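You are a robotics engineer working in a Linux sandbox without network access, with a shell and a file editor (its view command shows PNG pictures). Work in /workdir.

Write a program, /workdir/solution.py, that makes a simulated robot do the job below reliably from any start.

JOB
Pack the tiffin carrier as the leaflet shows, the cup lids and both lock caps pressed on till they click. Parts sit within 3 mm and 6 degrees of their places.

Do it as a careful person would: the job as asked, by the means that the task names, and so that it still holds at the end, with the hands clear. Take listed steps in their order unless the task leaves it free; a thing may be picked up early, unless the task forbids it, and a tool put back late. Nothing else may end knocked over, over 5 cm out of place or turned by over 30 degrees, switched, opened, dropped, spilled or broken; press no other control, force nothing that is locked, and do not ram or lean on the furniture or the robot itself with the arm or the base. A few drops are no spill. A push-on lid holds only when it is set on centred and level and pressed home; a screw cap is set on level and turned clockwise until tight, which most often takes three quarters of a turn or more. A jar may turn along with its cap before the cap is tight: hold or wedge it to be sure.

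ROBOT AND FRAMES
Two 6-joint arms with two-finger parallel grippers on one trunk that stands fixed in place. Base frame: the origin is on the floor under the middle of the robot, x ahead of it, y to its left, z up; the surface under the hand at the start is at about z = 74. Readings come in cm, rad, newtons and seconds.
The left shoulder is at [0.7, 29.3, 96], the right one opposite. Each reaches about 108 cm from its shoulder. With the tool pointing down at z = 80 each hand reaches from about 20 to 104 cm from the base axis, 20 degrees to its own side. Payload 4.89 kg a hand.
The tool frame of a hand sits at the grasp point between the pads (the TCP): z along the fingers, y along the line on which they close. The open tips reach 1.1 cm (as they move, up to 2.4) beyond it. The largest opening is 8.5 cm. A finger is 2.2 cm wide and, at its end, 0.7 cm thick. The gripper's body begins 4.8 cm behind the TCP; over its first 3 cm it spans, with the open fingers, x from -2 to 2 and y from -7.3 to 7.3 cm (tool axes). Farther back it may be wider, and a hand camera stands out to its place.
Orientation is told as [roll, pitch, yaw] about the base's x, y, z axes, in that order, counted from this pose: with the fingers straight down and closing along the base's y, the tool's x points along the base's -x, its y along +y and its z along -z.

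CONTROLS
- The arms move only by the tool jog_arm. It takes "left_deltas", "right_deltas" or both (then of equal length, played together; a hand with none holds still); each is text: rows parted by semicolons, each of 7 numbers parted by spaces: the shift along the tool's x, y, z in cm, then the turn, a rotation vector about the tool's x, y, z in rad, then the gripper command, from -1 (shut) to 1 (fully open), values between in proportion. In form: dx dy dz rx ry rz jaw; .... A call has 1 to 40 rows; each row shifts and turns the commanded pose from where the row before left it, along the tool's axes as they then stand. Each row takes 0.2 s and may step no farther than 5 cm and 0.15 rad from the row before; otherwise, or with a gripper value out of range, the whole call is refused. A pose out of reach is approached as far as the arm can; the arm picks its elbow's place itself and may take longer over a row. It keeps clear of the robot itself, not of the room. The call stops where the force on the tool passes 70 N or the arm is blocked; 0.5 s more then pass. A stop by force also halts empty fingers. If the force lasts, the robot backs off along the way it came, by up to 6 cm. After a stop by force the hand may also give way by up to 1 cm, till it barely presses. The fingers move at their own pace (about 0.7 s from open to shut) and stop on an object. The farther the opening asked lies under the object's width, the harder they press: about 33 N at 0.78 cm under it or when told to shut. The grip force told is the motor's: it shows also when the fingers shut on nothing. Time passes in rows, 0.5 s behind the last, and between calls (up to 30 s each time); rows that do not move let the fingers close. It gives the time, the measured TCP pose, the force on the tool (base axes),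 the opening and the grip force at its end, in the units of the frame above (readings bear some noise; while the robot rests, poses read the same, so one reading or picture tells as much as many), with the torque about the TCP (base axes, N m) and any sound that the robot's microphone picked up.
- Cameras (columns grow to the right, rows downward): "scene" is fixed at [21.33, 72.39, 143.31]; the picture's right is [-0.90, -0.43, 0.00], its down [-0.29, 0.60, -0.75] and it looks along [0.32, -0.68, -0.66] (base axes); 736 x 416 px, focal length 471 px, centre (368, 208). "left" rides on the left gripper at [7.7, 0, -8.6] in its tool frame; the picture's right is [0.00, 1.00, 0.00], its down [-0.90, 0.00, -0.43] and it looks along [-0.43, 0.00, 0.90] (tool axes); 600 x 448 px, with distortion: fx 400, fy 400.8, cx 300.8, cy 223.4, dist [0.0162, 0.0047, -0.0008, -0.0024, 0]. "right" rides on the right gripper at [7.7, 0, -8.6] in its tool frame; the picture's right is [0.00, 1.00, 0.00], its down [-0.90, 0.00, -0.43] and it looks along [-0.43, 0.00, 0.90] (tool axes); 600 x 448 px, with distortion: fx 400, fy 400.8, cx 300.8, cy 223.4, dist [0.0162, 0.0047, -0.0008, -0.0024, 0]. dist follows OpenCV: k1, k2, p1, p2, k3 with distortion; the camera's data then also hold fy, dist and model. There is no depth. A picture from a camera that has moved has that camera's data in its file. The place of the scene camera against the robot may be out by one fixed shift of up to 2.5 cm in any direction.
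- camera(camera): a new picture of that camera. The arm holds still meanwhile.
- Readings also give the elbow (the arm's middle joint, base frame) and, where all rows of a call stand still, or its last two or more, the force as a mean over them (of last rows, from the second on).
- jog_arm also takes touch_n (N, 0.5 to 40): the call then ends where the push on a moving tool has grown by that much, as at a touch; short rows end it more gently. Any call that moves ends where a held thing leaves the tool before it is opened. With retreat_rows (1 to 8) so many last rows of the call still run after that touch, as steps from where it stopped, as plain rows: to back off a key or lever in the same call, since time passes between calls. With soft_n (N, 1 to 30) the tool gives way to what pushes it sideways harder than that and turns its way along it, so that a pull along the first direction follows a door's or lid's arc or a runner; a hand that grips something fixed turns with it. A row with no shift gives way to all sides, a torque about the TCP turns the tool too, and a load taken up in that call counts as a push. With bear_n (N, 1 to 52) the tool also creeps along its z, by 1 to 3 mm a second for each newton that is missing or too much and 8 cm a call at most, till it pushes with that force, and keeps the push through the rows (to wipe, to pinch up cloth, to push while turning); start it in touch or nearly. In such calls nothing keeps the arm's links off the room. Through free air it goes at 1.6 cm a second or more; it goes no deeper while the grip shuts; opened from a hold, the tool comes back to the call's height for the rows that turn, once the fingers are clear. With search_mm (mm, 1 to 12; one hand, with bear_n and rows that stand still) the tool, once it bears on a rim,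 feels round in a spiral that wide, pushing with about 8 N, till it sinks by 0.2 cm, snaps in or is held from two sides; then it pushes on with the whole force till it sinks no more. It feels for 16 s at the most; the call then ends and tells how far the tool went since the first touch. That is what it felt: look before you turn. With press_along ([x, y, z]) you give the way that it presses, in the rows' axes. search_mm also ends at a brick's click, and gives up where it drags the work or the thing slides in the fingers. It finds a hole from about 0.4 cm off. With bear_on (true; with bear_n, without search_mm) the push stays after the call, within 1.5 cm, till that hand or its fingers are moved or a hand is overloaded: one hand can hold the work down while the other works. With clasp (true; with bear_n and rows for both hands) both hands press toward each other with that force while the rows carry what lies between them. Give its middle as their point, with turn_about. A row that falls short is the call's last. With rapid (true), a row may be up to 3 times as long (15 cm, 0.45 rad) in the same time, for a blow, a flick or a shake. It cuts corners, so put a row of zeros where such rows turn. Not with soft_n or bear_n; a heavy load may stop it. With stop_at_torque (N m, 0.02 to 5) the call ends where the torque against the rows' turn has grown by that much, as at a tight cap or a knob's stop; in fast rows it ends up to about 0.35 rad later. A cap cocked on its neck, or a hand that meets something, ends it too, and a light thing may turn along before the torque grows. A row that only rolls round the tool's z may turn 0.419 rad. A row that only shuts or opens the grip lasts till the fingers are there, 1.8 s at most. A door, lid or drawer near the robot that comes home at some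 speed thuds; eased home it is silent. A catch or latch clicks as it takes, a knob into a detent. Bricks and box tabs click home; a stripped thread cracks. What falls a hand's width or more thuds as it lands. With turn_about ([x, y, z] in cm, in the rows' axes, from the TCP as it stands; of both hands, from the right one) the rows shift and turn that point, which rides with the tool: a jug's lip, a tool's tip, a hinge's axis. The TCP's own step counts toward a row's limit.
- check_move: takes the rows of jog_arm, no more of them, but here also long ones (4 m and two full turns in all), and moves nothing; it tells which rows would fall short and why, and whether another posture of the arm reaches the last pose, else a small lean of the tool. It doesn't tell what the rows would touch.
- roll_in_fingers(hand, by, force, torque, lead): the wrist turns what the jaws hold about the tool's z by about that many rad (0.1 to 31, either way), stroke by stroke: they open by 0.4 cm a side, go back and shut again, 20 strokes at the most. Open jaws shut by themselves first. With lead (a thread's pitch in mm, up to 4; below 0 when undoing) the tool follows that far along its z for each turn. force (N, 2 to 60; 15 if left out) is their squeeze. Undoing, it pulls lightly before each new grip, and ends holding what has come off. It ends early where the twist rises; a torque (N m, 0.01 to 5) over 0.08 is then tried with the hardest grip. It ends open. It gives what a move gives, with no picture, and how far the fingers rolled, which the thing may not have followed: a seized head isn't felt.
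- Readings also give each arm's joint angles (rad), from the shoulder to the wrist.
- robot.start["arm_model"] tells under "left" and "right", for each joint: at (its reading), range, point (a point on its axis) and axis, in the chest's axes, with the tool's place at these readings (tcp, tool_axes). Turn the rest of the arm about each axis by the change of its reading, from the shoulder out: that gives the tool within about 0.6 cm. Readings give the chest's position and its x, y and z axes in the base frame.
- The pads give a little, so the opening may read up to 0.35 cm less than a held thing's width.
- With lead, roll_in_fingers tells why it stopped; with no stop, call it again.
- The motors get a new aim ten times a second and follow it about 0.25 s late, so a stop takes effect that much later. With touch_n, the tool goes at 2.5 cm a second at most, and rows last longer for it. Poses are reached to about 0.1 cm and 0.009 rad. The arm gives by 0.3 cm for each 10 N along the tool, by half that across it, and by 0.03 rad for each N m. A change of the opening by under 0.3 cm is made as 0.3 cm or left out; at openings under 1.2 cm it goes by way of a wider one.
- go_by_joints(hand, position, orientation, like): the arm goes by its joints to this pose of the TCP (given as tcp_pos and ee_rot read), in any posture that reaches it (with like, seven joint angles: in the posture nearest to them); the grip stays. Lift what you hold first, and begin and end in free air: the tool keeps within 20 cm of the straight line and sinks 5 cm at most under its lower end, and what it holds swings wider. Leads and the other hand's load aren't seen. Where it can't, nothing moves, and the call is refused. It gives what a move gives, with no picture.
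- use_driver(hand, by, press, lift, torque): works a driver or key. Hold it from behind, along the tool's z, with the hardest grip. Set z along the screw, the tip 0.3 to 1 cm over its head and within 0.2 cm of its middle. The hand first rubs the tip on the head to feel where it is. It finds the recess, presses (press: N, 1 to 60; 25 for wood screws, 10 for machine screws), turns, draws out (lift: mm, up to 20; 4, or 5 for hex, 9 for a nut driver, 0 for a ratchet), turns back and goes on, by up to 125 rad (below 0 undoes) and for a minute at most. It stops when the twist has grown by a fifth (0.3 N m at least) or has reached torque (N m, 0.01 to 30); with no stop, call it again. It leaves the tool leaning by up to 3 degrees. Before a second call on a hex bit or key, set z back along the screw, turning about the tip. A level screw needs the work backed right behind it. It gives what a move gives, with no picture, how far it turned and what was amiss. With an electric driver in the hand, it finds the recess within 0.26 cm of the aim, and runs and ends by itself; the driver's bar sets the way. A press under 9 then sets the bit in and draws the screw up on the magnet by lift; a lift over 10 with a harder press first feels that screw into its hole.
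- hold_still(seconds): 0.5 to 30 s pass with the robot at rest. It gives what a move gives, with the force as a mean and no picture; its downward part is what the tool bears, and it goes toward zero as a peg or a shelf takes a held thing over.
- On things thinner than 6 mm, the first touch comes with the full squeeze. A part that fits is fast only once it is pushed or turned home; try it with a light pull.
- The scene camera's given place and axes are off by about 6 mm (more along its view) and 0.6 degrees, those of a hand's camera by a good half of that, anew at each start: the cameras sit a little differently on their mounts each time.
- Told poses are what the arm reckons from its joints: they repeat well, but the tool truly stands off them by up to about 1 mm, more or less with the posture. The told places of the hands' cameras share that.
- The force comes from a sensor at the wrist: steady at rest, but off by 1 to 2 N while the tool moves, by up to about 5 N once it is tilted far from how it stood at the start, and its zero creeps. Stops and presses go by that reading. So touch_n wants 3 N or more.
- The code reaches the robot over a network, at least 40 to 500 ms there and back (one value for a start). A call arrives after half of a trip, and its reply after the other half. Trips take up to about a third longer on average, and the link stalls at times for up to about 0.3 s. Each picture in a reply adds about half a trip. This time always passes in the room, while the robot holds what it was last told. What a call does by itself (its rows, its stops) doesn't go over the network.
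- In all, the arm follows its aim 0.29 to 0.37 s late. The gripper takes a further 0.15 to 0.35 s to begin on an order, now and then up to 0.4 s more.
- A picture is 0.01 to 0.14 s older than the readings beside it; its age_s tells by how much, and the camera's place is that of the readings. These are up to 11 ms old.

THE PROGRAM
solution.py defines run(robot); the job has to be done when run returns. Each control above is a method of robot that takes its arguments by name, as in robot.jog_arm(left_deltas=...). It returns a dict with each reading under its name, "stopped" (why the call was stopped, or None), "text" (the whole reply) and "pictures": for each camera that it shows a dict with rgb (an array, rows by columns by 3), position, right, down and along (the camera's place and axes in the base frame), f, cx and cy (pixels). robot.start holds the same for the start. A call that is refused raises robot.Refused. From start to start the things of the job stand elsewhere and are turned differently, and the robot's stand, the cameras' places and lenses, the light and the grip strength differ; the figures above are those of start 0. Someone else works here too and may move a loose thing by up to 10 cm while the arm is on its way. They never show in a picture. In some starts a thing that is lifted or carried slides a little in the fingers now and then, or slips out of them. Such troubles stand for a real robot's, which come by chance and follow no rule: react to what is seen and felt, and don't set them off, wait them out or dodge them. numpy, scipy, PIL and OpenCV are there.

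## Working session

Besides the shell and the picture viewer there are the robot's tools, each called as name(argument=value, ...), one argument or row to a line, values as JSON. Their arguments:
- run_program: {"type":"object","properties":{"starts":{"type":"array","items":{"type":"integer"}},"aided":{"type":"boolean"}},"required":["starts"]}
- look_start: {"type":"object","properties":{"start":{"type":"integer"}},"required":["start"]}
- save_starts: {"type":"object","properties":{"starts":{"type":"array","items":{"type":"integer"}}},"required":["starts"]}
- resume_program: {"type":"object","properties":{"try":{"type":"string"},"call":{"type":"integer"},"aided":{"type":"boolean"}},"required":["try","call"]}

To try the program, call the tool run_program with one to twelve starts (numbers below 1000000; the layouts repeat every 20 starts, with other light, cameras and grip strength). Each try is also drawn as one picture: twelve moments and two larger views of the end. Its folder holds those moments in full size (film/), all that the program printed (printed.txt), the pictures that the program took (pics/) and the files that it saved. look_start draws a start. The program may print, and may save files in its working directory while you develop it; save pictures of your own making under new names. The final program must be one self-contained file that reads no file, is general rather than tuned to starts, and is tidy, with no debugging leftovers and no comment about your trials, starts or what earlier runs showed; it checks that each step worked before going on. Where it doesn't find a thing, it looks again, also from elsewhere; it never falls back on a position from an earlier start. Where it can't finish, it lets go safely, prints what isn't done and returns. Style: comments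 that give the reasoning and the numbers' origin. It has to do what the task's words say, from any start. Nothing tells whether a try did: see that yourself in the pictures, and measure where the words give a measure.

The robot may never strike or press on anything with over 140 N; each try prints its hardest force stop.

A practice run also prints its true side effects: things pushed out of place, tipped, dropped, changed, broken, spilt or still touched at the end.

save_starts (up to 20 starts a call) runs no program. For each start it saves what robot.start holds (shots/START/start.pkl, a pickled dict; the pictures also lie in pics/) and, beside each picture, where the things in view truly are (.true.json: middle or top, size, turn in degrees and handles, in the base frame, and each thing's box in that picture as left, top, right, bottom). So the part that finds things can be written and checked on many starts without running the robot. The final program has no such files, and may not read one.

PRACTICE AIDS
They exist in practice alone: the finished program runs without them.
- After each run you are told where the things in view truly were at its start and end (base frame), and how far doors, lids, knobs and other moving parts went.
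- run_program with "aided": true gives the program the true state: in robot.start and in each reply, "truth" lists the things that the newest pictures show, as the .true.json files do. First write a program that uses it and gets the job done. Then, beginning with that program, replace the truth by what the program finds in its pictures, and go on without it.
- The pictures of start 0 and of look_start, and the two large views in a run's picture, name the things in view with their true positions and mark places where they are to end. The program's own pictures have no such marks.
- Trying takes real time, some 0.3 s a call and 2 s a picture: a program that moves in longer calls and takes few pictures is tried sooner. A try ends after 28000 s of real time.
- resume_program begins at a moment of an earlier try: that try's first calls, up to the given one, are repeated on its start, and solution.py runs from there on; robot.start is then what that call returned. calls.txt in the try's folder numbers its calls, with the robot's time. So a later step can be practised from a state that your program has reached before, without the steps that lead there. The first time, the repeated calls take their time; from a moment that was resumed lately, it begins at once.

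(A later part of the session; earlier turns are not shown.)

```bash
cd /workdir; cat src/20_*
```

```text
# ---------------------------------------------------------------------------- the parts
# Sizes are measured from close pictures of the parts. A part's frame stands at its foot as it
# rests on the board, with x along its eyes, sleeves or length.

TABLE, BOARD = 74.0, 75.0
ROD_X, ROD_TOP = 8.0, 18.9
TOO_HARD = 16  # a plan's cost; one with 2 mm of room at both ends and the arm stretched stays under it
LIGHT, WARM, YELLOW, GREEN, RED = range(5)  # the channels of a Shot


def edge(points, channel):
    """Samples of an edge. Seen from the camera, the channel is higher to the left of their order."""
    return np.c_[points, unit(np.gradient(points, axis=0)), np.full(len(points), channel)]


def reverse(edges):
    return edges * (1, 1, 1, -1, -1, -1, 1)


def straight(start, end, count=None):
    count = count or 2 + round(2 * length(np.subtract(end, start)))
    return np.linspace(start, end, count)


def lathe(profile, middle=(0, 0), count=None):
    """Points on a turned shape that is given as (radius, z) pairs."""
    return np.vstack([circle(radius, z, middle, count) for radius, z in profile])


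def wall(radius, top, middle=(0, 0)):
    return lathe([(radius, z) for z in np.arange(top, 0, -0.8)], middle)


def outline(body, eye, channel, count=48):
    """The edge that a convex body shows to an eye."""
    rays = body - eye
    along = unit(rays.mean(0))
    right = unit(np.cross(along, np.eye(3)[np.argmin(abs(along))]))
    flat = np.c_[rays @ right, rays @ np.cross(right, along)] / (rays @ along)[:, None]
    hull = cv2.convexHull(flat.astype(np.float32), returnPoints=False).ravel()
    hull = np.r_[hull, hull[0]]
    run = np.r_[0, np.cumsum(length(np.diff(flat[hull], axis=0), axis=1))]
    steps = (np.arange(count) + 0.5) * run[-1] / count
    return edge(np.stack([np.interp(steps, run, body[hull, axis]) for axis in range(3)], 1), channel)


def tip_reach(opening):
    """How far the fingertips lie beyond the TCP: 2.4 when shut, less as their 5.7 cm links swing out."""
    return 2.4 - 5.7 + math.sqrt(5.7 ** 2 - max(opening / 2 - 0.6, 0) ** 2)


def pinch(point, opening, lean=0.0):
    """The tool pose with the middle of the fingertips at a point, leaning about the closing line."""
    return shift(*point) @ turn("y", lean) @ DOWN @ shift(z=-tip_reach(opening))


def edge_pinch(point, opening, lean):
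    """As pinch, but where the 2.2 cm wide fingertips lean, it is their lower edge that lies at the point."""
    return pinch(point, opening, lean) @ shift(x=1.1 * np.sign(lean))


Grasp = collections.namedtuple("Grasp", "cost tool width")  # the tool's pose is in the part's frame


class Kind:
    """What the program knows about one sort of part."""

    name = None
    count = 1           # how many there are
    colour = None       # limits of log(red / green) and log(green / blue) of a telling patch
    patch = None        # that patch's area and height
    height = None
    body = None         # points that span its outline
    shell = None        # points that a hand has to keep clear of
    spin = 15           # it looks and fits the same after a turn by so many degrees
    distance = 19       # from where a close look is taken
    width = None        # between the pads
    squeeze = 9.0       # how much less is asked to hold it; from 0.78 on that is the full force
    play = 0.7          # room for each finger on the way down to it
    drop = 0.0          # it is let go this far over its place; with 0 it is set down by touch
    leans = (0, 12, -12, 24, -24)
    soft = False        # it dents, so the fingers feel their way to it
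    threaded = False    # it goes over or between the rods
    eye = None          # where a rod enters it
    least_shown = 0.25  # the share of its edges that a picture has to show
    rests = (np.eye(4),)  # the ways in which it can lie, the usual one first
    righted = (0, 0, 1)   # for each of them, the way into which one carry brings it
    # How it can move between the flat pads: along them, across them and down, and about these ways.
    slack = (0.02, 0.05, 1, 1, 10, 1)

    @property
    def middle(self):
        return np.array([0, 0, self.height / 2])

    @property
    def mark(self):
        """What its patch is centred on, however it lies."""
        return self.middle

    @property
    def radius(self):
        return length(self.shell[:, :2], axis=1).max()

    def edges(self, eye):
        return outline(self.body, eye, WARM)

    def edges_at(self, place, eye):
        """The edges that it shows at a place, in its own frame."""
        return self.edges(moved(inverse(place), eye))

    def sight(self, way):
        """The colour, the area and the middle of its patch as it lies at the origin in this way."""
        area, height = self.patch
        return self.colour, area, moved(self.resting(way), self.mark) if way else np.array([0, 0, height])

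    def spins(self):
        return [turn("z", angle) for angle in range(0, 360, self.spin)]

    def rest_of(self, place):
        """The number of the way of lying that is nearest to a pose, and its yaw."""
        options = [(way, place @ spin @ inverse(rest)) for way, rest in enumerate(self.rests) for spin in self.spins()]
        way, level = max(options, key=lambda option: round(option[1][2, 2], 6))
        return way, yaw_of(level)

    def centred(self, way, middle, yaw):
        return upright(middle, yaw) @ self.rests[way] @ shift(*-self.middle)

    def resting(self, way, spot=(0, 0, 0), yaw=0):
        """Its pose as it lies on a spot in one of its ways."""
        place = self.centred(way, (0, 0, 0), yaw)
        return shift(*spot) @ shift(z=-moved(place, self.body if way else [(0, 0, 0)])[:, 2].min()) @ place

    def levelled(self, place):
        """The nearest pose in which the part rests flat."""
        way, yaw = self.rest_of(place)
        return self.centred(way, moved(place, self.middle), yaw)

    def grasp(self, lean):
        raise NotImplementedError

    def grasps(self):
        """The ways to hold it. An upright tool is the plainest; a lean gains reach or room."""
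        return [Grasp(abs(lean) / 12, self.grasp(lean), self.width) for lean in self.leans]


class Frame(Kind):
    name = "frame"
    colour, patch = (-0.15, 0.1, -0.22, 0.09), (163, 1.3)
    height, spin, distance = 1.4, 180, 32
    body = lathe([(7.2, 0.5), (7.2, 1.4)])
    shell = np.vstack([lathe([(r, 1.4) for r in (2, 4, 6, 7.2)])]
                      + [lathe([(0.3, z) for z in np.arange(ROD_TOP, 0, -0.8)], (x, 0), 4) for x in (-ROD_X, ROD_X)])

    def edges(self, eye):
        rim = circle(7.2, 1.4, count=64)
        found = [edge(rim, LIGHT)[abs(rim[:, 1]) > 1.2]]
        for sign in (-1, 1):  # the lugs that carry the rods
            corners = sign * np.array([[7.4, -1, 0], [8.75, -1, 0], [8.75, 1, 0], [7.4, 1, 0]]) + (0, 0, 1.26)
            found += [edge(straight(a, b, 7)[1:-1], LIGHT) for a, b in zip(corners, corners[1:])]
        return np.vstack(found)


def ring_ends(z):
    """The free outer edges of the two steel rings that go over the rods."""
    rings = np.vstack([edge(circle(0.88, z, (x, 0), 24), LIGHT) for x in (-ROD_X, ROD_X)])
    return rings[abs(rings[:, 0]) > 7.6]


class Tier(Kind):
    """White inside with a navy rim. It is pinched by its wall, as it is too wide for the jaws."""

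    colour, patch = (-0.15, 0.12, -0.2, 0.12), (139, 5.1)
    height, spin, distance = 5.2, 180, 29
    width, play, threaded, eye = 0.44, 1.1, True, (ROD_X, 0, 4.2)
    slack = (0.15, 0.1, 1, 2, 10, 3)  # the pads align its wall, so sliding along them only turns it
    body = lathe([(6.3, 0), (6.9, 1.5), (6.9, 5.2)])
    rim = edge(circle(6.663, 5.1, count=72), LIGHT)
    eyes = ring_ends(4.62)
    shell = np.vstack([wall(6.9, 5.2), circle(6.66, 5.2), eyes[:, :3], lathe([(1, 0.5), (3, 0.5), (5, 0.5)])])

    def __init__(self, name, paint, fittings):
        self.name = name
        self.paint = paint  # the outer wall's log(red / green) and log(green / blue)
        self.fittings = np.vstack(fittings)
        self.shell = np.vstack([self.shell, self.fittings[:, :3]])

    def edges(self, eye):
        inner = self.fittings[:, :3]  # these show only through the mouth
        at_rim = inner + (eye - inner) * ((5.2 - inner[:, 2]) / (eye[2] - inner[:, 2]))[:, None]
        return np.vstack([self.rim, self.eyes, self.fittings[length(at_rim[:, :2], axis=1) < 6.4]])

    def grasps(self):
        # Square to the eyes, the hand keeps farthest from the rods. The tips go 2.7 cm down the wall.
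        return [Grasp(abs(swing) / 20 + abs(lean) / 12, turn("z", swing) @ shift(y=6.78) @ turn("z", flip)
                      @ pinch((0, 0, 2.5), self.width, lean), self.width)
                for swing in (0, 15, -15, 30, -30, 45, -45) for flip in (0, 180) for lean in self.leans]


def ring_seats(middles, outer, inner):
    return [edge(circle(radius, 1.2, middle, 24)[::way], LIGHT)
            for middle in middles for radius, way in ((outer, 1), (inner, -1))]


class Round(Kind):
    """A squat cylinder, which after a fall may lie on its side or upside down."""

    rests = (np.eye(4), turn("y", 90), turn("y", 180))
    slack = (0.02, 0.05, 1, 0, 0, 1)

    def grasps(self):
        # The hand gives it a quarter turn by leaning 45 degrees first one way and then the other.
        plain = super().grasps() + [Grasp(4, edge_pinch((0, 0, 0.25), self.width, lean), self.width) for lean in (45, -45)]
        on_edge = [Grasp(8, pinch((x, 0, self.height / 2), self.width, -150 * x), self.width) for x in (-0.6, 0.6)]
        return plain + on_edge + [grasp._replace(tool=inverse(self.resting(2)) @ grasp.tool) for grasp in plain]


class Cup(Round):
    name, count = "dhal cup", 2
    colour, patch = (0.05, 0.37, 0.5, 2.5), (17, 2.8)
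    height, width, squeeze = 3.0, 5.0, 0.4
    rests = (np.eye(4), turn("y", 85), turn("y", 180))
    body = lathe([(2.25, 0), (2.53, 3.0)], count=32)
    shell = np.vstack([wall(2.5, 3.0), circle(1.2, 3.0)])
    dhal, rim, foot = (edge(circle(radius, z, count=48), WARM) for radius, z in ((2.35, 3.0), (2.53, 3.0), (2.25, 0)))

    def sight(self, way):
        return (Frame.colour, 14, np.array([0, 0, 4.2 if way == 1 else 3.0])) if way else super().sight(way)

    def edges_at(self, place, eye):
        eye, up = moved(inverse(place), eye), place[2, :3]
        if up[2] > 0.7:  # the wall mirrors what is around it, so only the rim tells
            return np.vstack([self.dhal, edge(self.rim[::2, :3], LIGHT)])

        def grey(edges, normals):  # the steel stands out where it mirrors the room, not the table
            view = unit(eye - edges[:, :3])
            facing = (normals * view).sum(1, keepdims=True)
            return (facing[:, 0] > 0.1) & ((2 * facing * normals - view) @ up > -0.1)

        outward = unit(self.foot[:, :3]) - (0, 0, 0.09)
        side, bottom = grey(self.foot, outward), grey(self.foot, np.array([0, 0, -1]))
        found = np.vstack([self.rim[grey(self.rim, outward)], self.foot[bottom & ~side], reverse(self.foot[side & ~bottom])])
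        return found if len(found) > 12 else self.dhal

    def grasp(self, lean):
        return pinch((0, 0, 1.5), self.width, lean)


class Lid(Round):
    name, count = "cup lid", 2
    colour, patch = (0.22, 0.75, 0.45, 2.0), (29, 1.1)
    height, width, squeeze = 1.6, 5.8, 0.5
    body = lathe([(2.92, 0.15), (2.92, 1.47), (2.7, 1.66)], count=72)
    shell = np.vstack([wall(2.9, 1.6), lathe([(0.6, 1.6), (1.8, 1.6)])])
    mouth = reverse(edge(circle(2.55, 0.25, count=48), WARM))

    def edges(self, eye):
        # From below, the inner wall shows in a deeper orange than the rim.
        inner_wall = (eye[2] < 0) & (self.mouth[:, :2] @ eye[:2] < 2.55 ** 2)
        return np.vstack([outline(self.body, eye, WARM), self.mouth[inner_wall]])

    def grasp(self, lean):
        return pinch((0, 0, 0.35 + 0.8 * abs(math.sin(math.radians(lean)))), self.width, lean)


def rounded_box(half, radius):
    ball = unit(np.array(list(itertools.product((0, 0.5, 1), repeat=3))[1:])) * radius
    signs = np.array(list(itertools.product((-1, 1), repeat=3)))
    return (signs[:, None] * (np.subtract(half, radius) + ball)).reshape(-1, 3) + (0, 0, half[2])


class Roti(Kind):
    name, count = "roti parcel", 2
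    colour, patch = (-1.0, -0.15, 0.33, 2.0), (9, 3.0)  # the leaf band
    height, spin, distance = 3.2, 180, 22
    width, squeeze = 3.95, 0.35
    rests = (np.eye(4), turn("x", 40), turn("x", 90))  # let go at 40 degrees, it rolls flat by itself
    # The gap between the two parcels takes only the thin end of a finger, hence the shallow
    # grip and the release just above the floor.
    drop = 0.35
    body = rounded_box((4.22, 2.04, 1.68), 0.6)
    shell = np.vstack([straight((-4.0, y, z), (4.0, y, z)) for y, z in
                       ((-2, 1), (-2, 2), (-1.9, 3), (-1, 3.2), (0, 3.2), (1, 3.2), (1.9, 3), (2, 2), (2, 1))])
    band = np.vstack([edge(straight((1.1 * s, -1.3 * s, 3.2), (1.1 * s, 1.3 * s, 3.2), 8), GREEN) for s in (-1, 1)])

    def edges(self, eye):
        return np.vstack([outline(self.body, eye, YELLOW, 64), self.band])

    def grasps(self):
        flat = [Grasp(abs(lean) / 12 + abs(x), pinch((x, 0, 2.25), self.width, lean), self.width)
                for x in (0, 2, -2) for lean in self.leans]
        return flat + [Grasp(3 + abs(lean) / 12, inverse(self.resting(2, yaw=yaw)) @ pinch((0, 0, 2.7), 3.2, lean), 3.2)
                       for yaw in (0, 180) for lean in self.leans]


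class Vadai(Kind):
    name, count = "vadai", 4
    colour, patch = (0.3, 0.8, 0.36, 1.6), (14, 1.1)
    height, distance = 2.2, 17
    width, soft = 4.15, True
    drop = 0.35  # keeps the fingers off the seat's ring and the load off the vadai
    slack = (0.02, 0.05, 1, 0, 0, 0)  # its outline hardly tells a tilt, and it settles flat by itself
    body = lathe([(1.15 + 0.93 * math.cos(a), 1.15 + 1.1 * math.sin(a)) for a in np.linspace(-1.5, 1.5, 15)], count=40)
    shell = lathe([(2.1, 1.1), (1.8, 1.9), (1.1, 2.2)])

    def grasps(self):
        # It is widest 1.15 cm up. The shallower grip is for taking it out of a ring again.
        return [Grasp(abs(lean) / 12 + cost, pinch((0, 0, z), self.width, lean), self.width)
                for z, cost in ((0.65, 0), (1.0, 5)) for lean in self.leans]


class Cover(Kind):
    name = "cover"
    colour, patch = (-1.0, -0.13, -0.05, 0.45), (145, 0.9)
    height, distance, width = 3.3, 29, 2.39
    play, threaded = 1.1, True
    body = lathe([(6.94, 0.7), (6.94, 1.0)], count=72)
    shell = np.vstack([lathe([(r, 0.95) for r in (2.5, 4, 5.5, 6.9)]), wall(1.2, 3.3)])

    def edges(self, eye):
        return outline(self.body, eye, GREEN, 72)

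    def grasp(self, lean):
        return pinch((0, 0, 1.4 + 0.8 * abs(math.sin(math.radians(lean)))), self.width, lean)


class Handle(Kind):
    name = "handle"
    colour, patch = (0.1, 0.45, 0.25, 0.65), (13, 6.8)  # the wooden bar
    height, spin, distance, width = 7.7, 180, 27, 1.77
    play, threaded, eye = 1.1, True, (ROD_X, 0, 0)
    slack = (0.1, 0.1, 1, 10, 10, 1.5)  # the round bar can also roll
    rests, mark = (np.eye(4), turn("x", 90)), (0, 0, 6.83)
    sleeves = ring_ends(2.2)
    legs = [lathe([(0.3, 2.8), (0.3, 6.0)], (x, 0), 12) for x in (-5.8, 5.8)]
    bar = moved(shift(z=6.83) @ turn("y", 90), lathe([(0.88, -3.6), (0.88, 3.6)], count=32))
    body = np.vstack([bar] + [wall(0.88, 2.2, (x, 0)) for x in (-ROD_X, ROD_X)])
    shell = np.vstack([body[len(bar):]] + [straight((-3.6, y, z), (3.6, y, z)) for y, z in
                                           ((-0.88, 6.83), (0, 7.7), (0.88, 6.83))]
                      + [straight((s * 5.8, y, 2.2), (s * 5.8, y, 6.3)) for s in (-1, 1) for y in (-0.3, 0.3)]
                      + [straight((-5.3, 0, 7.1), (5.3, 0, 7.1))])

    def edges(self, eye):
        if abs(eye[1]) < 1.2 * eye[2]:
            return np.vstack([outline(self.bar, eye, YELLOW, 40), self.sleeves])
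        legs = np.vstack([outline(leg, eye, LIGHT, 16) for leg in self.legs])  # it is seen from its side
        return np.vstack([outline(self.bar, eye, YELLOW, 40), legs[abs(legs[:, 5]) > 0.9]])

    def grasps(self):
        # The frame may stand so near that the hand has to roll round the bar, away from a rod.
        by_bar = [Grasp(abs(lean) / 12 + abs(roll) / 12 + abs(x), shift(x, 0, 6.83) @ turn("x", roll)
                        @ pinch((0, 0, 0), self.width, lean) @ shift(z=1.3), self.width)
                  for x in (0, 2, -2) for roll in (0, 15, -15, 30, -30) for lean in self.leans]
        # Lying, it is taken by a leg and stood up. That is too loose a hold for threading, hence the cost.
        return by_bar + [Grasp(TOO_HARD, shift(x, 0.12, 3.9) @ turn("z", 90) @ pinch((0, 0, 0), 0.6, 45) @ turn("z", flip), 0.6)
                         for x in (-5.8, 5.8) for flip in (0, 180)]


class Cap(Kind):
    """It rests on its side, with the bore at -x and the closed, coned end at +x."""

    name, count = "lock cap", 2
    colour, patch = (-0.05, 0.5, 0.42, 3.0), (3.6, 0.85)
    height, distance, width, squeeze = 1.7, 15, 1.69, 0.47
    rests, righted = (np.eye(4), turn("y", -90), turn("y", 90)), (0, 0, 0)
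    play, threaded, eye = 0.9, True, (-1.05, 0, 0.85)
    drop = 0.25  # well on the rod by then, it slides the rest, and the fingers keep off the handle
    lying = shift(x=-1.05, z=0.85) @ turn("y", 90)  # from its own axes: z from the bore to the top
    body = moved(lying, lathe([(0.825, 0), (0.825, 1.77), (0.45, 2.08)], count=32))
    shell = moved(lying, lathe([(0.85, 0), (0.85, 0.9), (0.85, 1.75), (0.48, 2.1)]))

    def edges(self, eye):
        return outline(self.body, eye, WARM, 40)

    def spins(self):
        return [self.lying @ spin @ inverse(self.lying) for spin in super().spins()]

    def grasps(self):
        # Leaning 45 degrees toward the closed end, the tool leans as much the other way once the
        # cap stands upright. One corner of the 2.2 cm wide fingertips keeps 1.7 mm off the board,
        # the other may stand out past the bore unless the cap stands on it. Unflipped, the camera
        # looks down on the lying cap and from the side at the rod.
        found = []
        for lean, flip in itertools.product((45, 33, 57, 22, 0, 70, 90), (0, 180)):
            cos, sin = math.cos(math.radians(lean)), math.sin(math.radians(lean))
            tips = (1.1 * cos - 1.5, 0, 0.17 + 1.1 * sin) if lean < 60 else (1.1 * cos - 0.8, 0, 0.85 - cos)
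            found.append(Grasp(abs(lean - 45) / 12 + flip / 90, pinch(tips, self.width, lean) @ turn("z", flip), self.width))
        # Standing on its closed end, it is first laid down, with the same lean the other way.
        found += [Grasp(4 + abs(lean + 45) / 12 + 8 * (0.1 - x), pinch((x, 0, 0.17 - 1.1 * math.sin(math.radians(lean))), self.width, lean)
                        @ turn("z", flip), self.width) for lean in (-45, -57, -33) for x in (0.1, -0.25) for flip in (0, 180)]
        # By its ends, or with half the pads, it can be taken away from a neighbour or the board's edge.
        for yaw, width, offsets in ((0, self.width, (0.6, -0.6, 1.2, -1.4)), (90, 2.1, (0, 0.5, -0.5, 0.9, -0.9))):
            found += [Grasp(4 + 3 * x * x, turn("z", yaw) @ pinch((x, 0, 0.4), width) @ turn("z", flip), width)
                      for x in offsets for flip in (0, 180)]
        return found


class Board(Kind):
    name, size = "board", (34, 88)
    colour, height = (0.28, 0.12), 1.0
    body = box_corners((-17, 17, -44, 44, 0, 1))
    bounds = box_corners((-17.2, 17.2, -44.2, 44.2, 0, 1))  # pictures place its edges to 2 mm
    shell = np.vstack([straight(a, b) for a, b in zip(bounds[[1, 3, 7, 5]], bounds[[3, 7, 5, 1]])])

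    def edges(self, eye):
        return outline(self.body, eye, RED, 120)


class Pins(Kind):
    """The two pins in the board on which the handle stands at first."""

    name = "pins"
    shell = np.vstack([wall(0.35, 1.3, (x, 0)) for x in (-ROD_X, ROD_X)])


class Leaflet(Kind):
    """An A3 sheet that leans back by 30 degrees. Its frame lies 2.5 cm behind its foot."""

    name, size = "leaflet", (5, 42)
    colour = (-0.12, 0.13, -0.12, 0.14)
    shell = np.vstack([straight((s / 2 - 3, -22, s * 0.87), (s / 2 - 3, 22, s * 0.87), 23) for s in range(1, 33, 2)])


CUP_SEATS = [(0, -3.29), (0, 3.29)]
VADAI_SEATS = list(itertools.product((-2.61, 2.61), repeat=2))
GREEN_TIER = Tier("green tier", (-0.17, 0.31), ring_seats(CUP_SEATS, 2.666, 2.36))
CREAM_TIER = Tier("cream tier", (0.16, 0.33),
                  [edge(straight((5.5 * s, 0.135 * s, 2.2), (-5.5 * s, 0.135 * s, 2.2)), LIGHT) for s in (-1, 1)])
PINK_TIER = Tier("pink tier", (0.45, 0.0), ring_seats(VADAI_SEATS, 2.51, 2.215))
TIERS = (GREEN_TIER, CREAM_TIER, PINK_TIER)
FRAME, CUP, LID, ROTI, VADAI = Frame(), Cup(), Lid(), Roti(), Vadai()
COVER, HANDLE, CAP = Cover(), Handle(), Cap()
KINDS = (*TIERS, FRAME, COVER, LID, CUP, ROTI, VADAI, HANDLE, CAP)  # the big ones first, as they rule out places


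def finger_boxes(opening):
    """The finger on the +y side, from its tip to its linkage, as boxes in the tool frame."""
    inner, tip = opening / 2, tip_reach(opening)
    return np.array([(-half, half, inner, inner + thick, tip - far, tip - near) for half, thick, near, far in
                     ((1.1, 0.65, 0, 0.65), (1.1, 1.3, 0.65, 3.9), (0.8, 1.8, 2.6, 3.4), (0.8, 2.3, 3.4, 4.2),
                      (0.8, 3.2, 4.2, 5.6), (1.95, 1.3, 3.9, 7.0), (1.0, 4.3, 5.6, 7.5))])
```

```bash
cd /workdir; cat src/70_*
```

```text
# ---------------------------------------------------------------------------- the job

# The leaflet's steps after the frame, in its order, with each part's place in the frame's axes.
# The frame's plate is 1.3 high, each tier adds 4.7 and has a floor of 0.5.
STEPS = (
    (GREEN_TIER, [shift(z=1.3)]),
    (CUP, [shift(x, y, 1.8) for x, y in CUP_SEATS]),
    (LID, [shift(x, y, 3.8) for x, y in CUP_SEATS]),
    (CREAM_TIER, [shift(z=6.0)]),
    (ROTI, [shift(0, y, 6.5) for y in (-2.5, 2.5)]),
    (PINK_TIER, [shift(z=10.7)]),
    (VADAI, [shift(x, y, 11.2) for x, y in VADAI_SEATS]),
    (COVER, [shift(z=15.3)]),
    (HANDLE, [shift(z=15.3)]),
    (CAP, [shift(x, 0, 17.6) @ inverse(CAP.lying) for x in (-ROD_X, ROD_X)]),
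)

Stance = collections.namedtuple("Stance", "cost tool opening")
Plan = collections.namedtuple("Plan", "cost arm part grasp pick put key")
NO_STANCE = Stance(math.inf, None, None)


class Packer(Bench):

    def __init__(self, robot):
        super().__init__(robot)
        self.failures = collections.Counter()  # by a plan's key, so that a new try goes about it differently

    # ---- planning

    def rise(self, kind, place):
        """How far a part has to go straight up from a place before it is free to travel."""
        if not self.in_carrier(kind, place):
            return 5.0
        return max(5.0, self.frame.pose[2, 3] + ROD_TOP + 0.7 - moved(place, kind.shell)[:, 2].min())

    def stances(self, arm, part, place):
        """For each of the kind's grasps, the best way to hold the part at a place."""
        kind, rise = part.kind, self.rise(part.kind, place)
        room = functools.lru_cache(None)(lambda opening: self.room(arm, opening, part))
        stances = []
        for grasp in kind.grasps():
            best = NO_STANCE
            for tool in (place @ spin @ grasp.tool for spin in kind.spins()):
                # Shut, the hand goes straight up or down; level pads bear the weight best.
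                shut = room(grasp.width).strain(tool, rise) / 2 + 5 * abs(tool[2, 1])
                for play in (kind.play, 0.45, 0.25):
                    cost, opening = shut + 6 * max(0, 0.6 - play), grasp.width + 2 * play
                    if cost < best.cost:
                        cost += room(opening).strain(tool, rise, backed)
                    if cost < best.cost:
                        best = Stance(cost, tool, opening)
            stances.append(best)
        return stances

    def combine(self, arm, part, picks, puts):
        return min((Plan(grasp.cost + pick.cost + put.cost + 1.5 * self.failures[arm, part, number],
                         arm, part, grasp, pick, put, (arm, part, number))
                    for number, (grasp, pick, put) in enumerate(zip(part.kind.grasps(), picks, puts))),
                   key=lambda plan: plan.cost)

    def plan(self, arms, parts, goal):
        """The cheapest way for one of the arms to carry one of the parts straight to the goal."""
        plans = []
        for arm in arms:
            puts = self.stances(arm, parts[0], raised(goal, parts[0].kind.drop))
            plans += [self.combine(arm, part, self.stances(arm, part, part.pose), puts) for part in parts]
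        return min(plans, key=lambda plan: plan.cost + (plan.arm is not self.carrier_seen_by))

    def can_take(self, part):
        return any(stance.tool is not None for arm in self.arms for stance in self.stances(arm, part, part.pose))

    def free_places(self, part, way):
        """Places on the board with room for the part, lying in this way, and the fingers; those both arms reach first."""
        kind = part.kind
        half = np.divide(Board.size, 2) - kind.radius - 0.5
        spots = moved(self.board.pose, [(x, y, 1.0) for x in np.arange(-half[0], half[0], 3)
                                        for y in np.arange(-half[1], half[1], 3)])
        others = np.vstack([other.shell for other in self.parts + self.pins if other is not part])[:, :2]
        for spot in sorted(spots, key=lambda spot: length(spot[:2] - (55, 0))):
            for yaw in range(0, 360 if way % 2 or kind is CAP else kind.spin, 45):
                place = kind.resting(way, spot, yaw)
                if length(others[:, None] - moved(place, kind.shell[::3])[:, :2], axis=2).min() > 2.5:
                    yield place

    def plan_relay(self, part, goal):
        """A carry to a free place on the board, from where the part can go to the goal or be righted further."""
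        kind, best, best_cost = part.kind, None, math.inf
        now = kind.rest_of(part.pose)[0]
        picks = [self.stances(arm, part, part.pose) for arm in self.arms]
        puts = [self.stances(arm, part, raised(goal, kind.drop)) for arm in self.arms]
        for way in sorted({kind.righted[now], now}):
            for tried, place in zip(range(32), self.free_places(part, way)):
                there = [self.stances(arm, part, place) for arm in self.arms]
                onward = puts if way == 0 else [self.stances(arm, part, kind.resting(
                    kind.righted[way], (*place[:2, 3], BOARD), kind.rest_of(place)[1])) for arm in self.arms]
                first, second = (min(map(self.combine, self.arms, [part] * 2, *ends), key=lambda plan: plan.cost)
                                 for ends in ((picks, there), (there, onward)))
                cost = first.cost - first.grasp.cost + second.cost - second.grasp.cost
                if cost < best_cost:
                    best, best_cost = first, cost
                if best_cost < 7 + tried / 2:
                    break
            if best:
                return best
        raise Setback(f"no hand can bring the {kind.name} to its place")

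    # ---- picking and placing

    def pick(self, plan):
        arm, part, kind = plan.arm, plan.part, plan.part.kind
        hold, rise = inverse(plan.grasp.tool), self.rise(kind, part.pose)
        arm.grip(plan.pick.opening)
        self.travel(arm, backed(plan.pick.tool, rise))
        if rise > 5:
            arm.move(backed(plan.pick.tool, 5), step=2.0)
        # A last look: from here the hand only goes straight down, so little of the arm's error is left.
        place, score = fit(kind, plan.pick.tool @ hold, [arm.shoot()], spread(0.3, 0.3, 0, 0, 0, 2))
        if score < 0.55:
            raise Setback(f"the {kind.name} is no longer under the hand")
        part.pose, tool = place, place @ plan.grasp.tool
        arm.move(backed(tool, 4.5), step=1.0)
        try:
            if arm.feel_to(tool) > 0.3:
                raise Setback(f"the fingers met something on their way to the {kind.name}")
            if not arm.close_on(kind, plan.grasp.width):
                raise Setback(f"the fingers did not get hold of the {kind.name}")
        except Setback:
            self.let_go(arm, plan.pick.opening, rise)
            raise
        arm.load, arm.hold = part, hold
        if kind is HANDLE and not self.pins:
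            self.pins = [Part(Pins(), place)]
        arm.move(raised(tool, rise), step=1.0)
        if kind.soft:  # so light a grip may have left it behind unfelt
            self.check_hold(arm)

    def let_go(self, arm, opening, rise):
        if arm.load:
            arm.load.pose, arm.load = arm.aim @ arm.hold, None
        arm.grip(opening)
        arm.follow(arm.path_to(backed(arm.aim, 3), 0.6))
        arm.move(backed(arm.aim, rise - 3), step=2.0)

    def check_hold(self, arm):
        """Sees how the part sits in the fingers, where it may have slid. Gives the picture."""
        shot, kind = arm.shoot(), arm.load.kind
        pads = upright(moved(shot.tool, (0, moved(arm.hold, kind.middle)[1], tip_reach(arm.width) - 0.8)),
                       yaw_of(shot.tool @ turn("z", 90)) - 90)

        def slid(slack):
            guesses = [raised(pads @ turn("y", swing) @ inverse(pads) @ shot.tool @ arm.hold, -down)
                       for down in (0, 0.5, 1.0) for swing in {-slack[4], 0, slack[4]}]
            return best_fit(kind, guesses, [shot], spread(*slack), 3, (24, 14, 8, 5, 3, 2), pads)

        # One picture tells a tilt only to some degrees, and a like part behind can mimic one,
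        # so a tilt has to fit well and clearly better than none.
        place, score = slid(np.multiply(kind.slack, (1, 1, 1, 0, 0, 1)))
        tilted, tilted_score = slid(kind.slack)
        if tilted_score > max(score + 0.1, 0.7):
            place, score = tilted, tilted_score
        if score < 0.35:
            if arm.holds(kind):
                raise Setback(f"the {kind.name} is not seen in the fingers")
            raise Slipped(f"the {kind.name} is not in the fingers")
        arm.hold = inverse(shot.tool) @ place
        shot.hide(moved(place, kind.body))
        return shot

    def hover(self, arm, seat, rise):
        """Holds the load straight over a seat in the carrier, by what the pictures there show of both."""
        for _ in range(3):
            tool = raised(self.frame.pose @ seat @ inverse(arm.hold), rise)
            self.travel(arm, tool) if gap_between(tool, arm.aim) > 3 else arm.move(tool, step=1.5)
            shot = self.check_hold(arm)
            # A carrier that is elsewhere gives under 0.4. The cover may hide it altogether, and
            # then its place as measured before the pick has to do.
            if (self.fit_carrier([shot], spread(0.15, 0.15, 0, 0, 0, 0.7)) < 0.42
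                    and Match(shot, Carrier(self.packed), self.frame.pose, 3).enough_shown):
                raise Setback("the carrier is not seen under the hand")
            off = untwist(inverse(arm.aim) @ raised(self.frame.pose @ seat @ inverse(arm.hold), rise))
            if length(off[:3]) < 0.4 and length(off[3:]) < 0.06:
                return

    def put_in(self, plan):
        arm, kind = plan.arm, plan.part.kind
        seat = inverse(self.frame.pose) @ plan.put.tool @ inverse(plan.grasp.tool)
        high = self.rise(kind, self.frame.pose @ seat)
        low = high if kind.threaded else min(high, 5.5)
        # A cup has only 1.1 mm of play in its ring; where it meets the ring, it is tried all round.
        for nudge in [(0, 0, 0)] * 2 + list(circle(0.3 if kind.threaded else 0.15, count=6)[[0, 3, 1, 4, 2, 5]]):
            self.hover(arm, seat, low)
            tool = shift(*nudge) @ self.frame.pose @ seat @ inverse(arm.hold)
            arm.move(raised(tool, low - 0.1), step=1.0)
            if self.lower(arm, tool, seat):
                self.let_go(arm, plan.put.opening, high)
                return
            arm.move(raised(tool, low), step=0.7)
        raise Setback(f"the {kind.name} does not go into its place")

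    @staticmethod
    def lower(arm, tool, seat):
        """Takes the load down to its seat. False where something stops it on the way."""
        kind = arm.load.kind
        deeper = 0.0 if kind.drop else 0.3  # what is set down by touch is aimed a little into its seat
        if kind.eye is None:
            # A ring stops a cup 7 mm too high, a rim a lid 10 mm. An unpressed lid rests up to 5 mm high.
            return arm.feel_to(raised(tool, -deeper)) < (0.38 if kind.drop else deeper + 0.56)
        # Slowly over the rods' pointed tips. Once 3 mm of them are in, a firmer push lets them guide it.
        left = arm.feel_to(raised(tool, ROD_TOP - 0.9 - moved(seat, kind.eye)[2]))
        if kind is CAP and 0 < left < 0.85:
            # The narrow bore catches on the tip when it is 1 mm off. Stirred by as much, it slides on.
            arm.bear([shift(*point) @ arm.aim for point in 2 * list(circle(0.1, count=8))], 6, (0, 0, -1))
            arm.ease_off(0.3)
            return arm.aim[2, 3] < tool[2, 3] + 0.55
        return left < 0.65 and arm.feel_to(raised(tool, -deeper), 6.0) < deeper + 0.75

    def put_down(self, arm, place, opening):
        """Sets the load down by touch at a pose of it on the board, or where it was taken."""
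        rise = self.rise(arm.load.kind, place)
        self.travel(arm, raised(place @ inverse(arm.hold), rise))
        try:
            self.check_hold(arm)
        except Slipped:
            raise
        except Setback:
            pass  # set down by touch, it comes to no harm wherever it is in the fingers
        tool = place @ inverse(arm.hold)
        arm.move(raised(tool, rise - 0.1), step=1.0)
        arm.feel_to(raised(tool, -0.15 if arm.load.kind.soft else -0.3))
        self.let_go(arm, opening, rise)

    def unload(self, arm, opening):
        """Frees the hand: back where the load was taken, else at a free place, else straight down."""
        room = self.room(arm, opening, arm.load)
        places = self.free_places(arm.load, arm.load.kind.rest_of(arm.load.pose)[0])
        elsewhere = (place for place in itertools.islice(places, 60) if room.strain(place @ inverse(arm.hold), 5) < 5)
        for place in itertools.chain([arm.load.pose], itertools.islice(elsewhere, 3)):
            try:
                return self.put_down(arm, place, opening)
            except Slipped:
                raise
            except Setback:
                if not arm.load:
                    raise
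        height = moved(arm.aim @ arm.hold, arm.load.kind.body)[:, 2].min() - TABLE
        arm.feel_to(raised(arm.aim, -height))
        self.let_go(arm, opening, max(5, height))

    def carry(self, plan):
        arm, part = plan.arm, plan.part
        goal = plan.put.tool @ inverse(plan.grasp.tool)
        try:
            try:
                self.pick(plan)
                if self.in_carrier(part.kind, goal):
                    self.put_in(plan)
                else:
                    self.put_down(arm, goal, plan.put.opening)
            except Setback as trouble:
                self.failures[plan.key] += 1
                if arm.load and not isinstance(trouble, Slipped):
                    self.unload(arm, plan.pick.opening)
                raise
        except Slipped:
            place = part.kind.levelled(arm.aim @ arm.hold)
            floor = goal[2, 3] - part.kind.drop if self.in_carrier(part.kind, place) else BOARD
            self.let_go(arm, plan.grasp.width + 0.5, max(5, BOARD + ROD_TOP + 3 - arm.aim[2, 3]))
            part.pose = raised(place, floor - place[2, 3])
            self.find(arm, part)  # before anything else, or a hand might run into it
            raise

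    # ---- checking and pressing

    def goal(self, kind, seat):
        """Where a part belongs. A lid belongs on its cup as that really stands."""
        goal = self.frame.pose @ seat
        if kind is LID:
            cup = min((part for part in self.packed if part.kind is CUP), key=lambda cup: gap_between(cup.pose, goal))
            goal[:2, 3] = cup.pose[:2, 3]
        return goal

    def sits(self, part, seat):
        """Whether a part, as last measured, is at its place: within 3 mm and 6 degrees, less a margin."""
        kind, goal = part.kind, self.goal(part.kind, seat)
        off = part.middle - moved(goal, kind.middle)
        swing = min(math.degrees(length(untwist(inverse(goal @ spin) @ part.pose)[3:])) for spin in kind.spins())
        limit = 0.5 if kind.threaded else 0.28  # rods hold what is threaded on them, and the frame may have given a little
        if kind is CAP:  # till it is pressed, it may lean on its rod by twice as much
            swing = angle_between(part.pose[:3, 0], goal[:3, 0]) / 2
        elif kind is VADAI:  # down in its ring it can only lie flat and 2.7 mm off, and its outline hardly tells a tilt
            swing, limit = 0, 0.31
        elif kind.spin < 180:
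            swing = angle_between(part.pose[:3, 2], goal[:3, 2])
        return length(off[:2]) < limit and abs(off[2]) < 0.4 and swing < 5

    def check(self, arm, part, seat):
        shots = self.find(arm, part)
        if not self.in_carrier(part.kind, part.pose):
            return False
        if not part.kind.threaded:
            self.fit_carrier(shots, spread(0.3, 0.3, 0.3, 0, 0, 2))
        return self.sits(part, seat)

    def press_stance(self, arm, part, top, opening, rise):
        room, best = self.room(arm, opening, part), NO_STANCE
        for yaw, lean in itertools.product(range(0, 360, 15), range(-24, 25, 6)):
            tool = shift(*top) @ turn("z", yaw) @ edge_pinch((0, 0, 0), opening, lean)
            cost = abs(lean) / 4 + 3 * (lean != 0)  # flat fingertips keep it level
            if cost < best.cost:
                cost += room.strain(tool, rise)
            if cost < best.cost:
                best = Stance(cost, tool, opening)
        return best

    def reach_over(self, arm, part, top, opening, rise):
        """Brings fingertips to 12 mm over a point on a part. Gives their arm and its tool's pose at the point."""
        stances = {other: self.press_stance(other, part, top, opening, rise) for other in self.arms}
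        arm = min(stances, key=lambda other: stances[other].cost + 2 * (other is not arm) + self.failures[other, part])
        self.failures[arm, part] += 1
        tool = stances[arm].tool
        if tool is None:
            raise Setback(f"no hand can press on the {part.kind.name}")
        arm.grip(opening)
        self.travel(arm, raised(tool, rise))
        arm.move(raised(tool, 1.2), step=1.5)
        return arm, tool

    def coax(self, arm, part, goal):
        """Drags a part that lies askew in a tier toward its place, by fingertips that rest on it."""
        way, rise = (moved(goal, part.kind.middle) - part.middle) * (1, 1, 0), self.rise(part.kind, part.pose)
        arm, tool = self.reach_over(arm, part, (*part.middle[:2], part.shell[:, 2].max()), 2.0, rise)
        if arm.feel_to(raised(tool, -1.5), 3.0):
            arm.bear(arm.path_to(shift(*unit(way) * min(1.5, length(way))) @ arm.aim, 0.1), 3, (0, 0, -1))
        arm.ease_off(rise)

    def press(self, arm, part):
        """Presses a lid or a cap with the fingertips, harder and harder, till it clicks."""
        if part.kind is LID:
            top, opening, rise, push = part.middle + (0, 0, 0.8), 2.0, self.rise(LID, part.pose), np.array([0, 0, -1.0])
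        else:  # the rods stand outside the frame's foot, so the push aims inward or it would tip the frame
            top, opening, rise = part.middle + (0, 0, 1.05), 0.0, 2.0
            push = unit((0, 0, -1) + 0.15 * unit((self.frame.pose[:3, 3] - top) * (1, 1, 0)))
        arm, tool = self.reach_over(arm, part, top, opening, rise)
        arm.clicked = False
        if 0 < arm.feel_to(raised(tool, -0.6)) < 1.1:
            # Under a fingertip's edge a cap cocks on its rod. Rocked by 2.5 mm, it passes through level.
            touch, sideways = arm.aim, tool[:3, 0] * (1, 1, 0) * 0.25 * (abs(tool[2, 0]) > 0.05)
            rocking = [shift(*sideways * math.sin(angle)) @ touch for angle in np.linspace(0, 2 * math.pi, 17)]
            for force, rows in itertools.product((14, 24, 34, 43, 52), ([touch] * 6, rocking)):
                if not arm.clicked and (rows is not rocking or sideways.any()):
                    arm.bear(rows, force, push)
        arm.ease_off(3.5)  # the arm has given by up to 2.5 cm
        arm.shoot()
        arm.move(raised(tool, rise), step=2.0)
        if not arm.clicked:
            raise Setback(f"the {part.kind.name} did not click")

    # ---- the steps

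    def make_way(self, arm, kind, goal):
        """Sets aside the loose parts that stand so close to the carrier that a part would hit them on its way down."""
        column = moved(goal, kind.shell)[:, :2]
        for other, seats in STEPS:
            for part in self.loose(other) if other is not kind else []:
                above = part.shell[part.shell[:, 2] > goal[2, 3], :2]
                if len(above) and length(above[:, None] - column, axis=2).min() < 0.3:
                    self.find(arm, part)
                    self.carry(self.plan_relay(part, self.frame.pose @ seats[0]))

    def attempt(self, kind, seat):
        """One try at filling a seat. False where it only brought the part within reach."""
        self.search(kind)
        # A part that lies amiss in the carrier is in the way of any other, and a wide one hides the carrier.
        amiss = [part for part in self.loose(kind) if self.in_carrier(kind, part.pose)]
        hidden = amiss and kind in (*TIERS, COVER)
        cost, arm, part, *_ = self.plan(self.arms, amiss or self.loose(kind), self.goal(kind, seat))
        if cost > TOO_HARD:  # perhaps only by the rough pose, so the nearer arm takes a close look
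            arm = self.arms[int(part.pose[1, 3] < 0)]
        elif self.carrier_seen_by is not arm and not hidden:
            self.find_carrier(arm)
        self.make_way(arm, kind, self.goal(kind, seat))
        if not self.check(arm, part, seat):
            goal = self.goal(kind, seat)
            plan = self.plan([arm], [part], goal)
            if plan.cost > TOO_HARD or self.carrier_seen_by is not arm:
                if amiss and not kind.threaded and not self.can_take(part):
                    self.coax(arm, part, goal)
                elif hidden or self.plan(self.arms, [part], goal).cost > TOO_HARD:
                    self.carry(self.plan_relay(part, goal))
                return False
            self.carry(plan)
            if not self.check(arm, part, seat):
                raise Setback(f"the {kind.name} does not sit right")
        if kind in (LID, CAP):
            self.press(arm, part)
        part.seat = seat if kind.threaded else inverse(self.frame.pose) @ part.pose
        self.packed.append(part)
        if kind.threaded and kind is not CAP:
            self.set_carrier(shift(*(part.pose[:2, 3] - self.frame.pose[:2, 3])) @ self.frame.pose)
        return True

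    def fill(self, kind, seat):
        patience = 16
        while patience > 0:
            try:
                if self.attempt(kind, seat):
                    return
            except Setback as trouble:
                print(f"Trying again: {trouble}.")
                self.carrier_seen_by = None
            patience -= 6 if self.missing(kind) else 1  # the whole table has then been searched in vain
        raise Setback(f"the {kind.name} could not be packed")

    def stand_clear(self):
        for arm in self.arms:
            try:
                self.park(arm)
            except Setback as trouble:
                print(f"Not parked: {trouble}.")


def run(robot):
    packer = Packer(robot)
    to_do = [(kind, seat) for kind, seats in STEPS for seat in seats]
    try:
        packer.survey()
        while to_do:
            packer.fill(*to_do[0])
            to_do.pop(0)
        print("The tiffin carrier is packed.")
    except Setback as trouble:
        print(f"Giving up: {trouble}. Not packed: {', '.join(kind.name for kind, _ in to_do)}.")
    packer.stand_clear()
```

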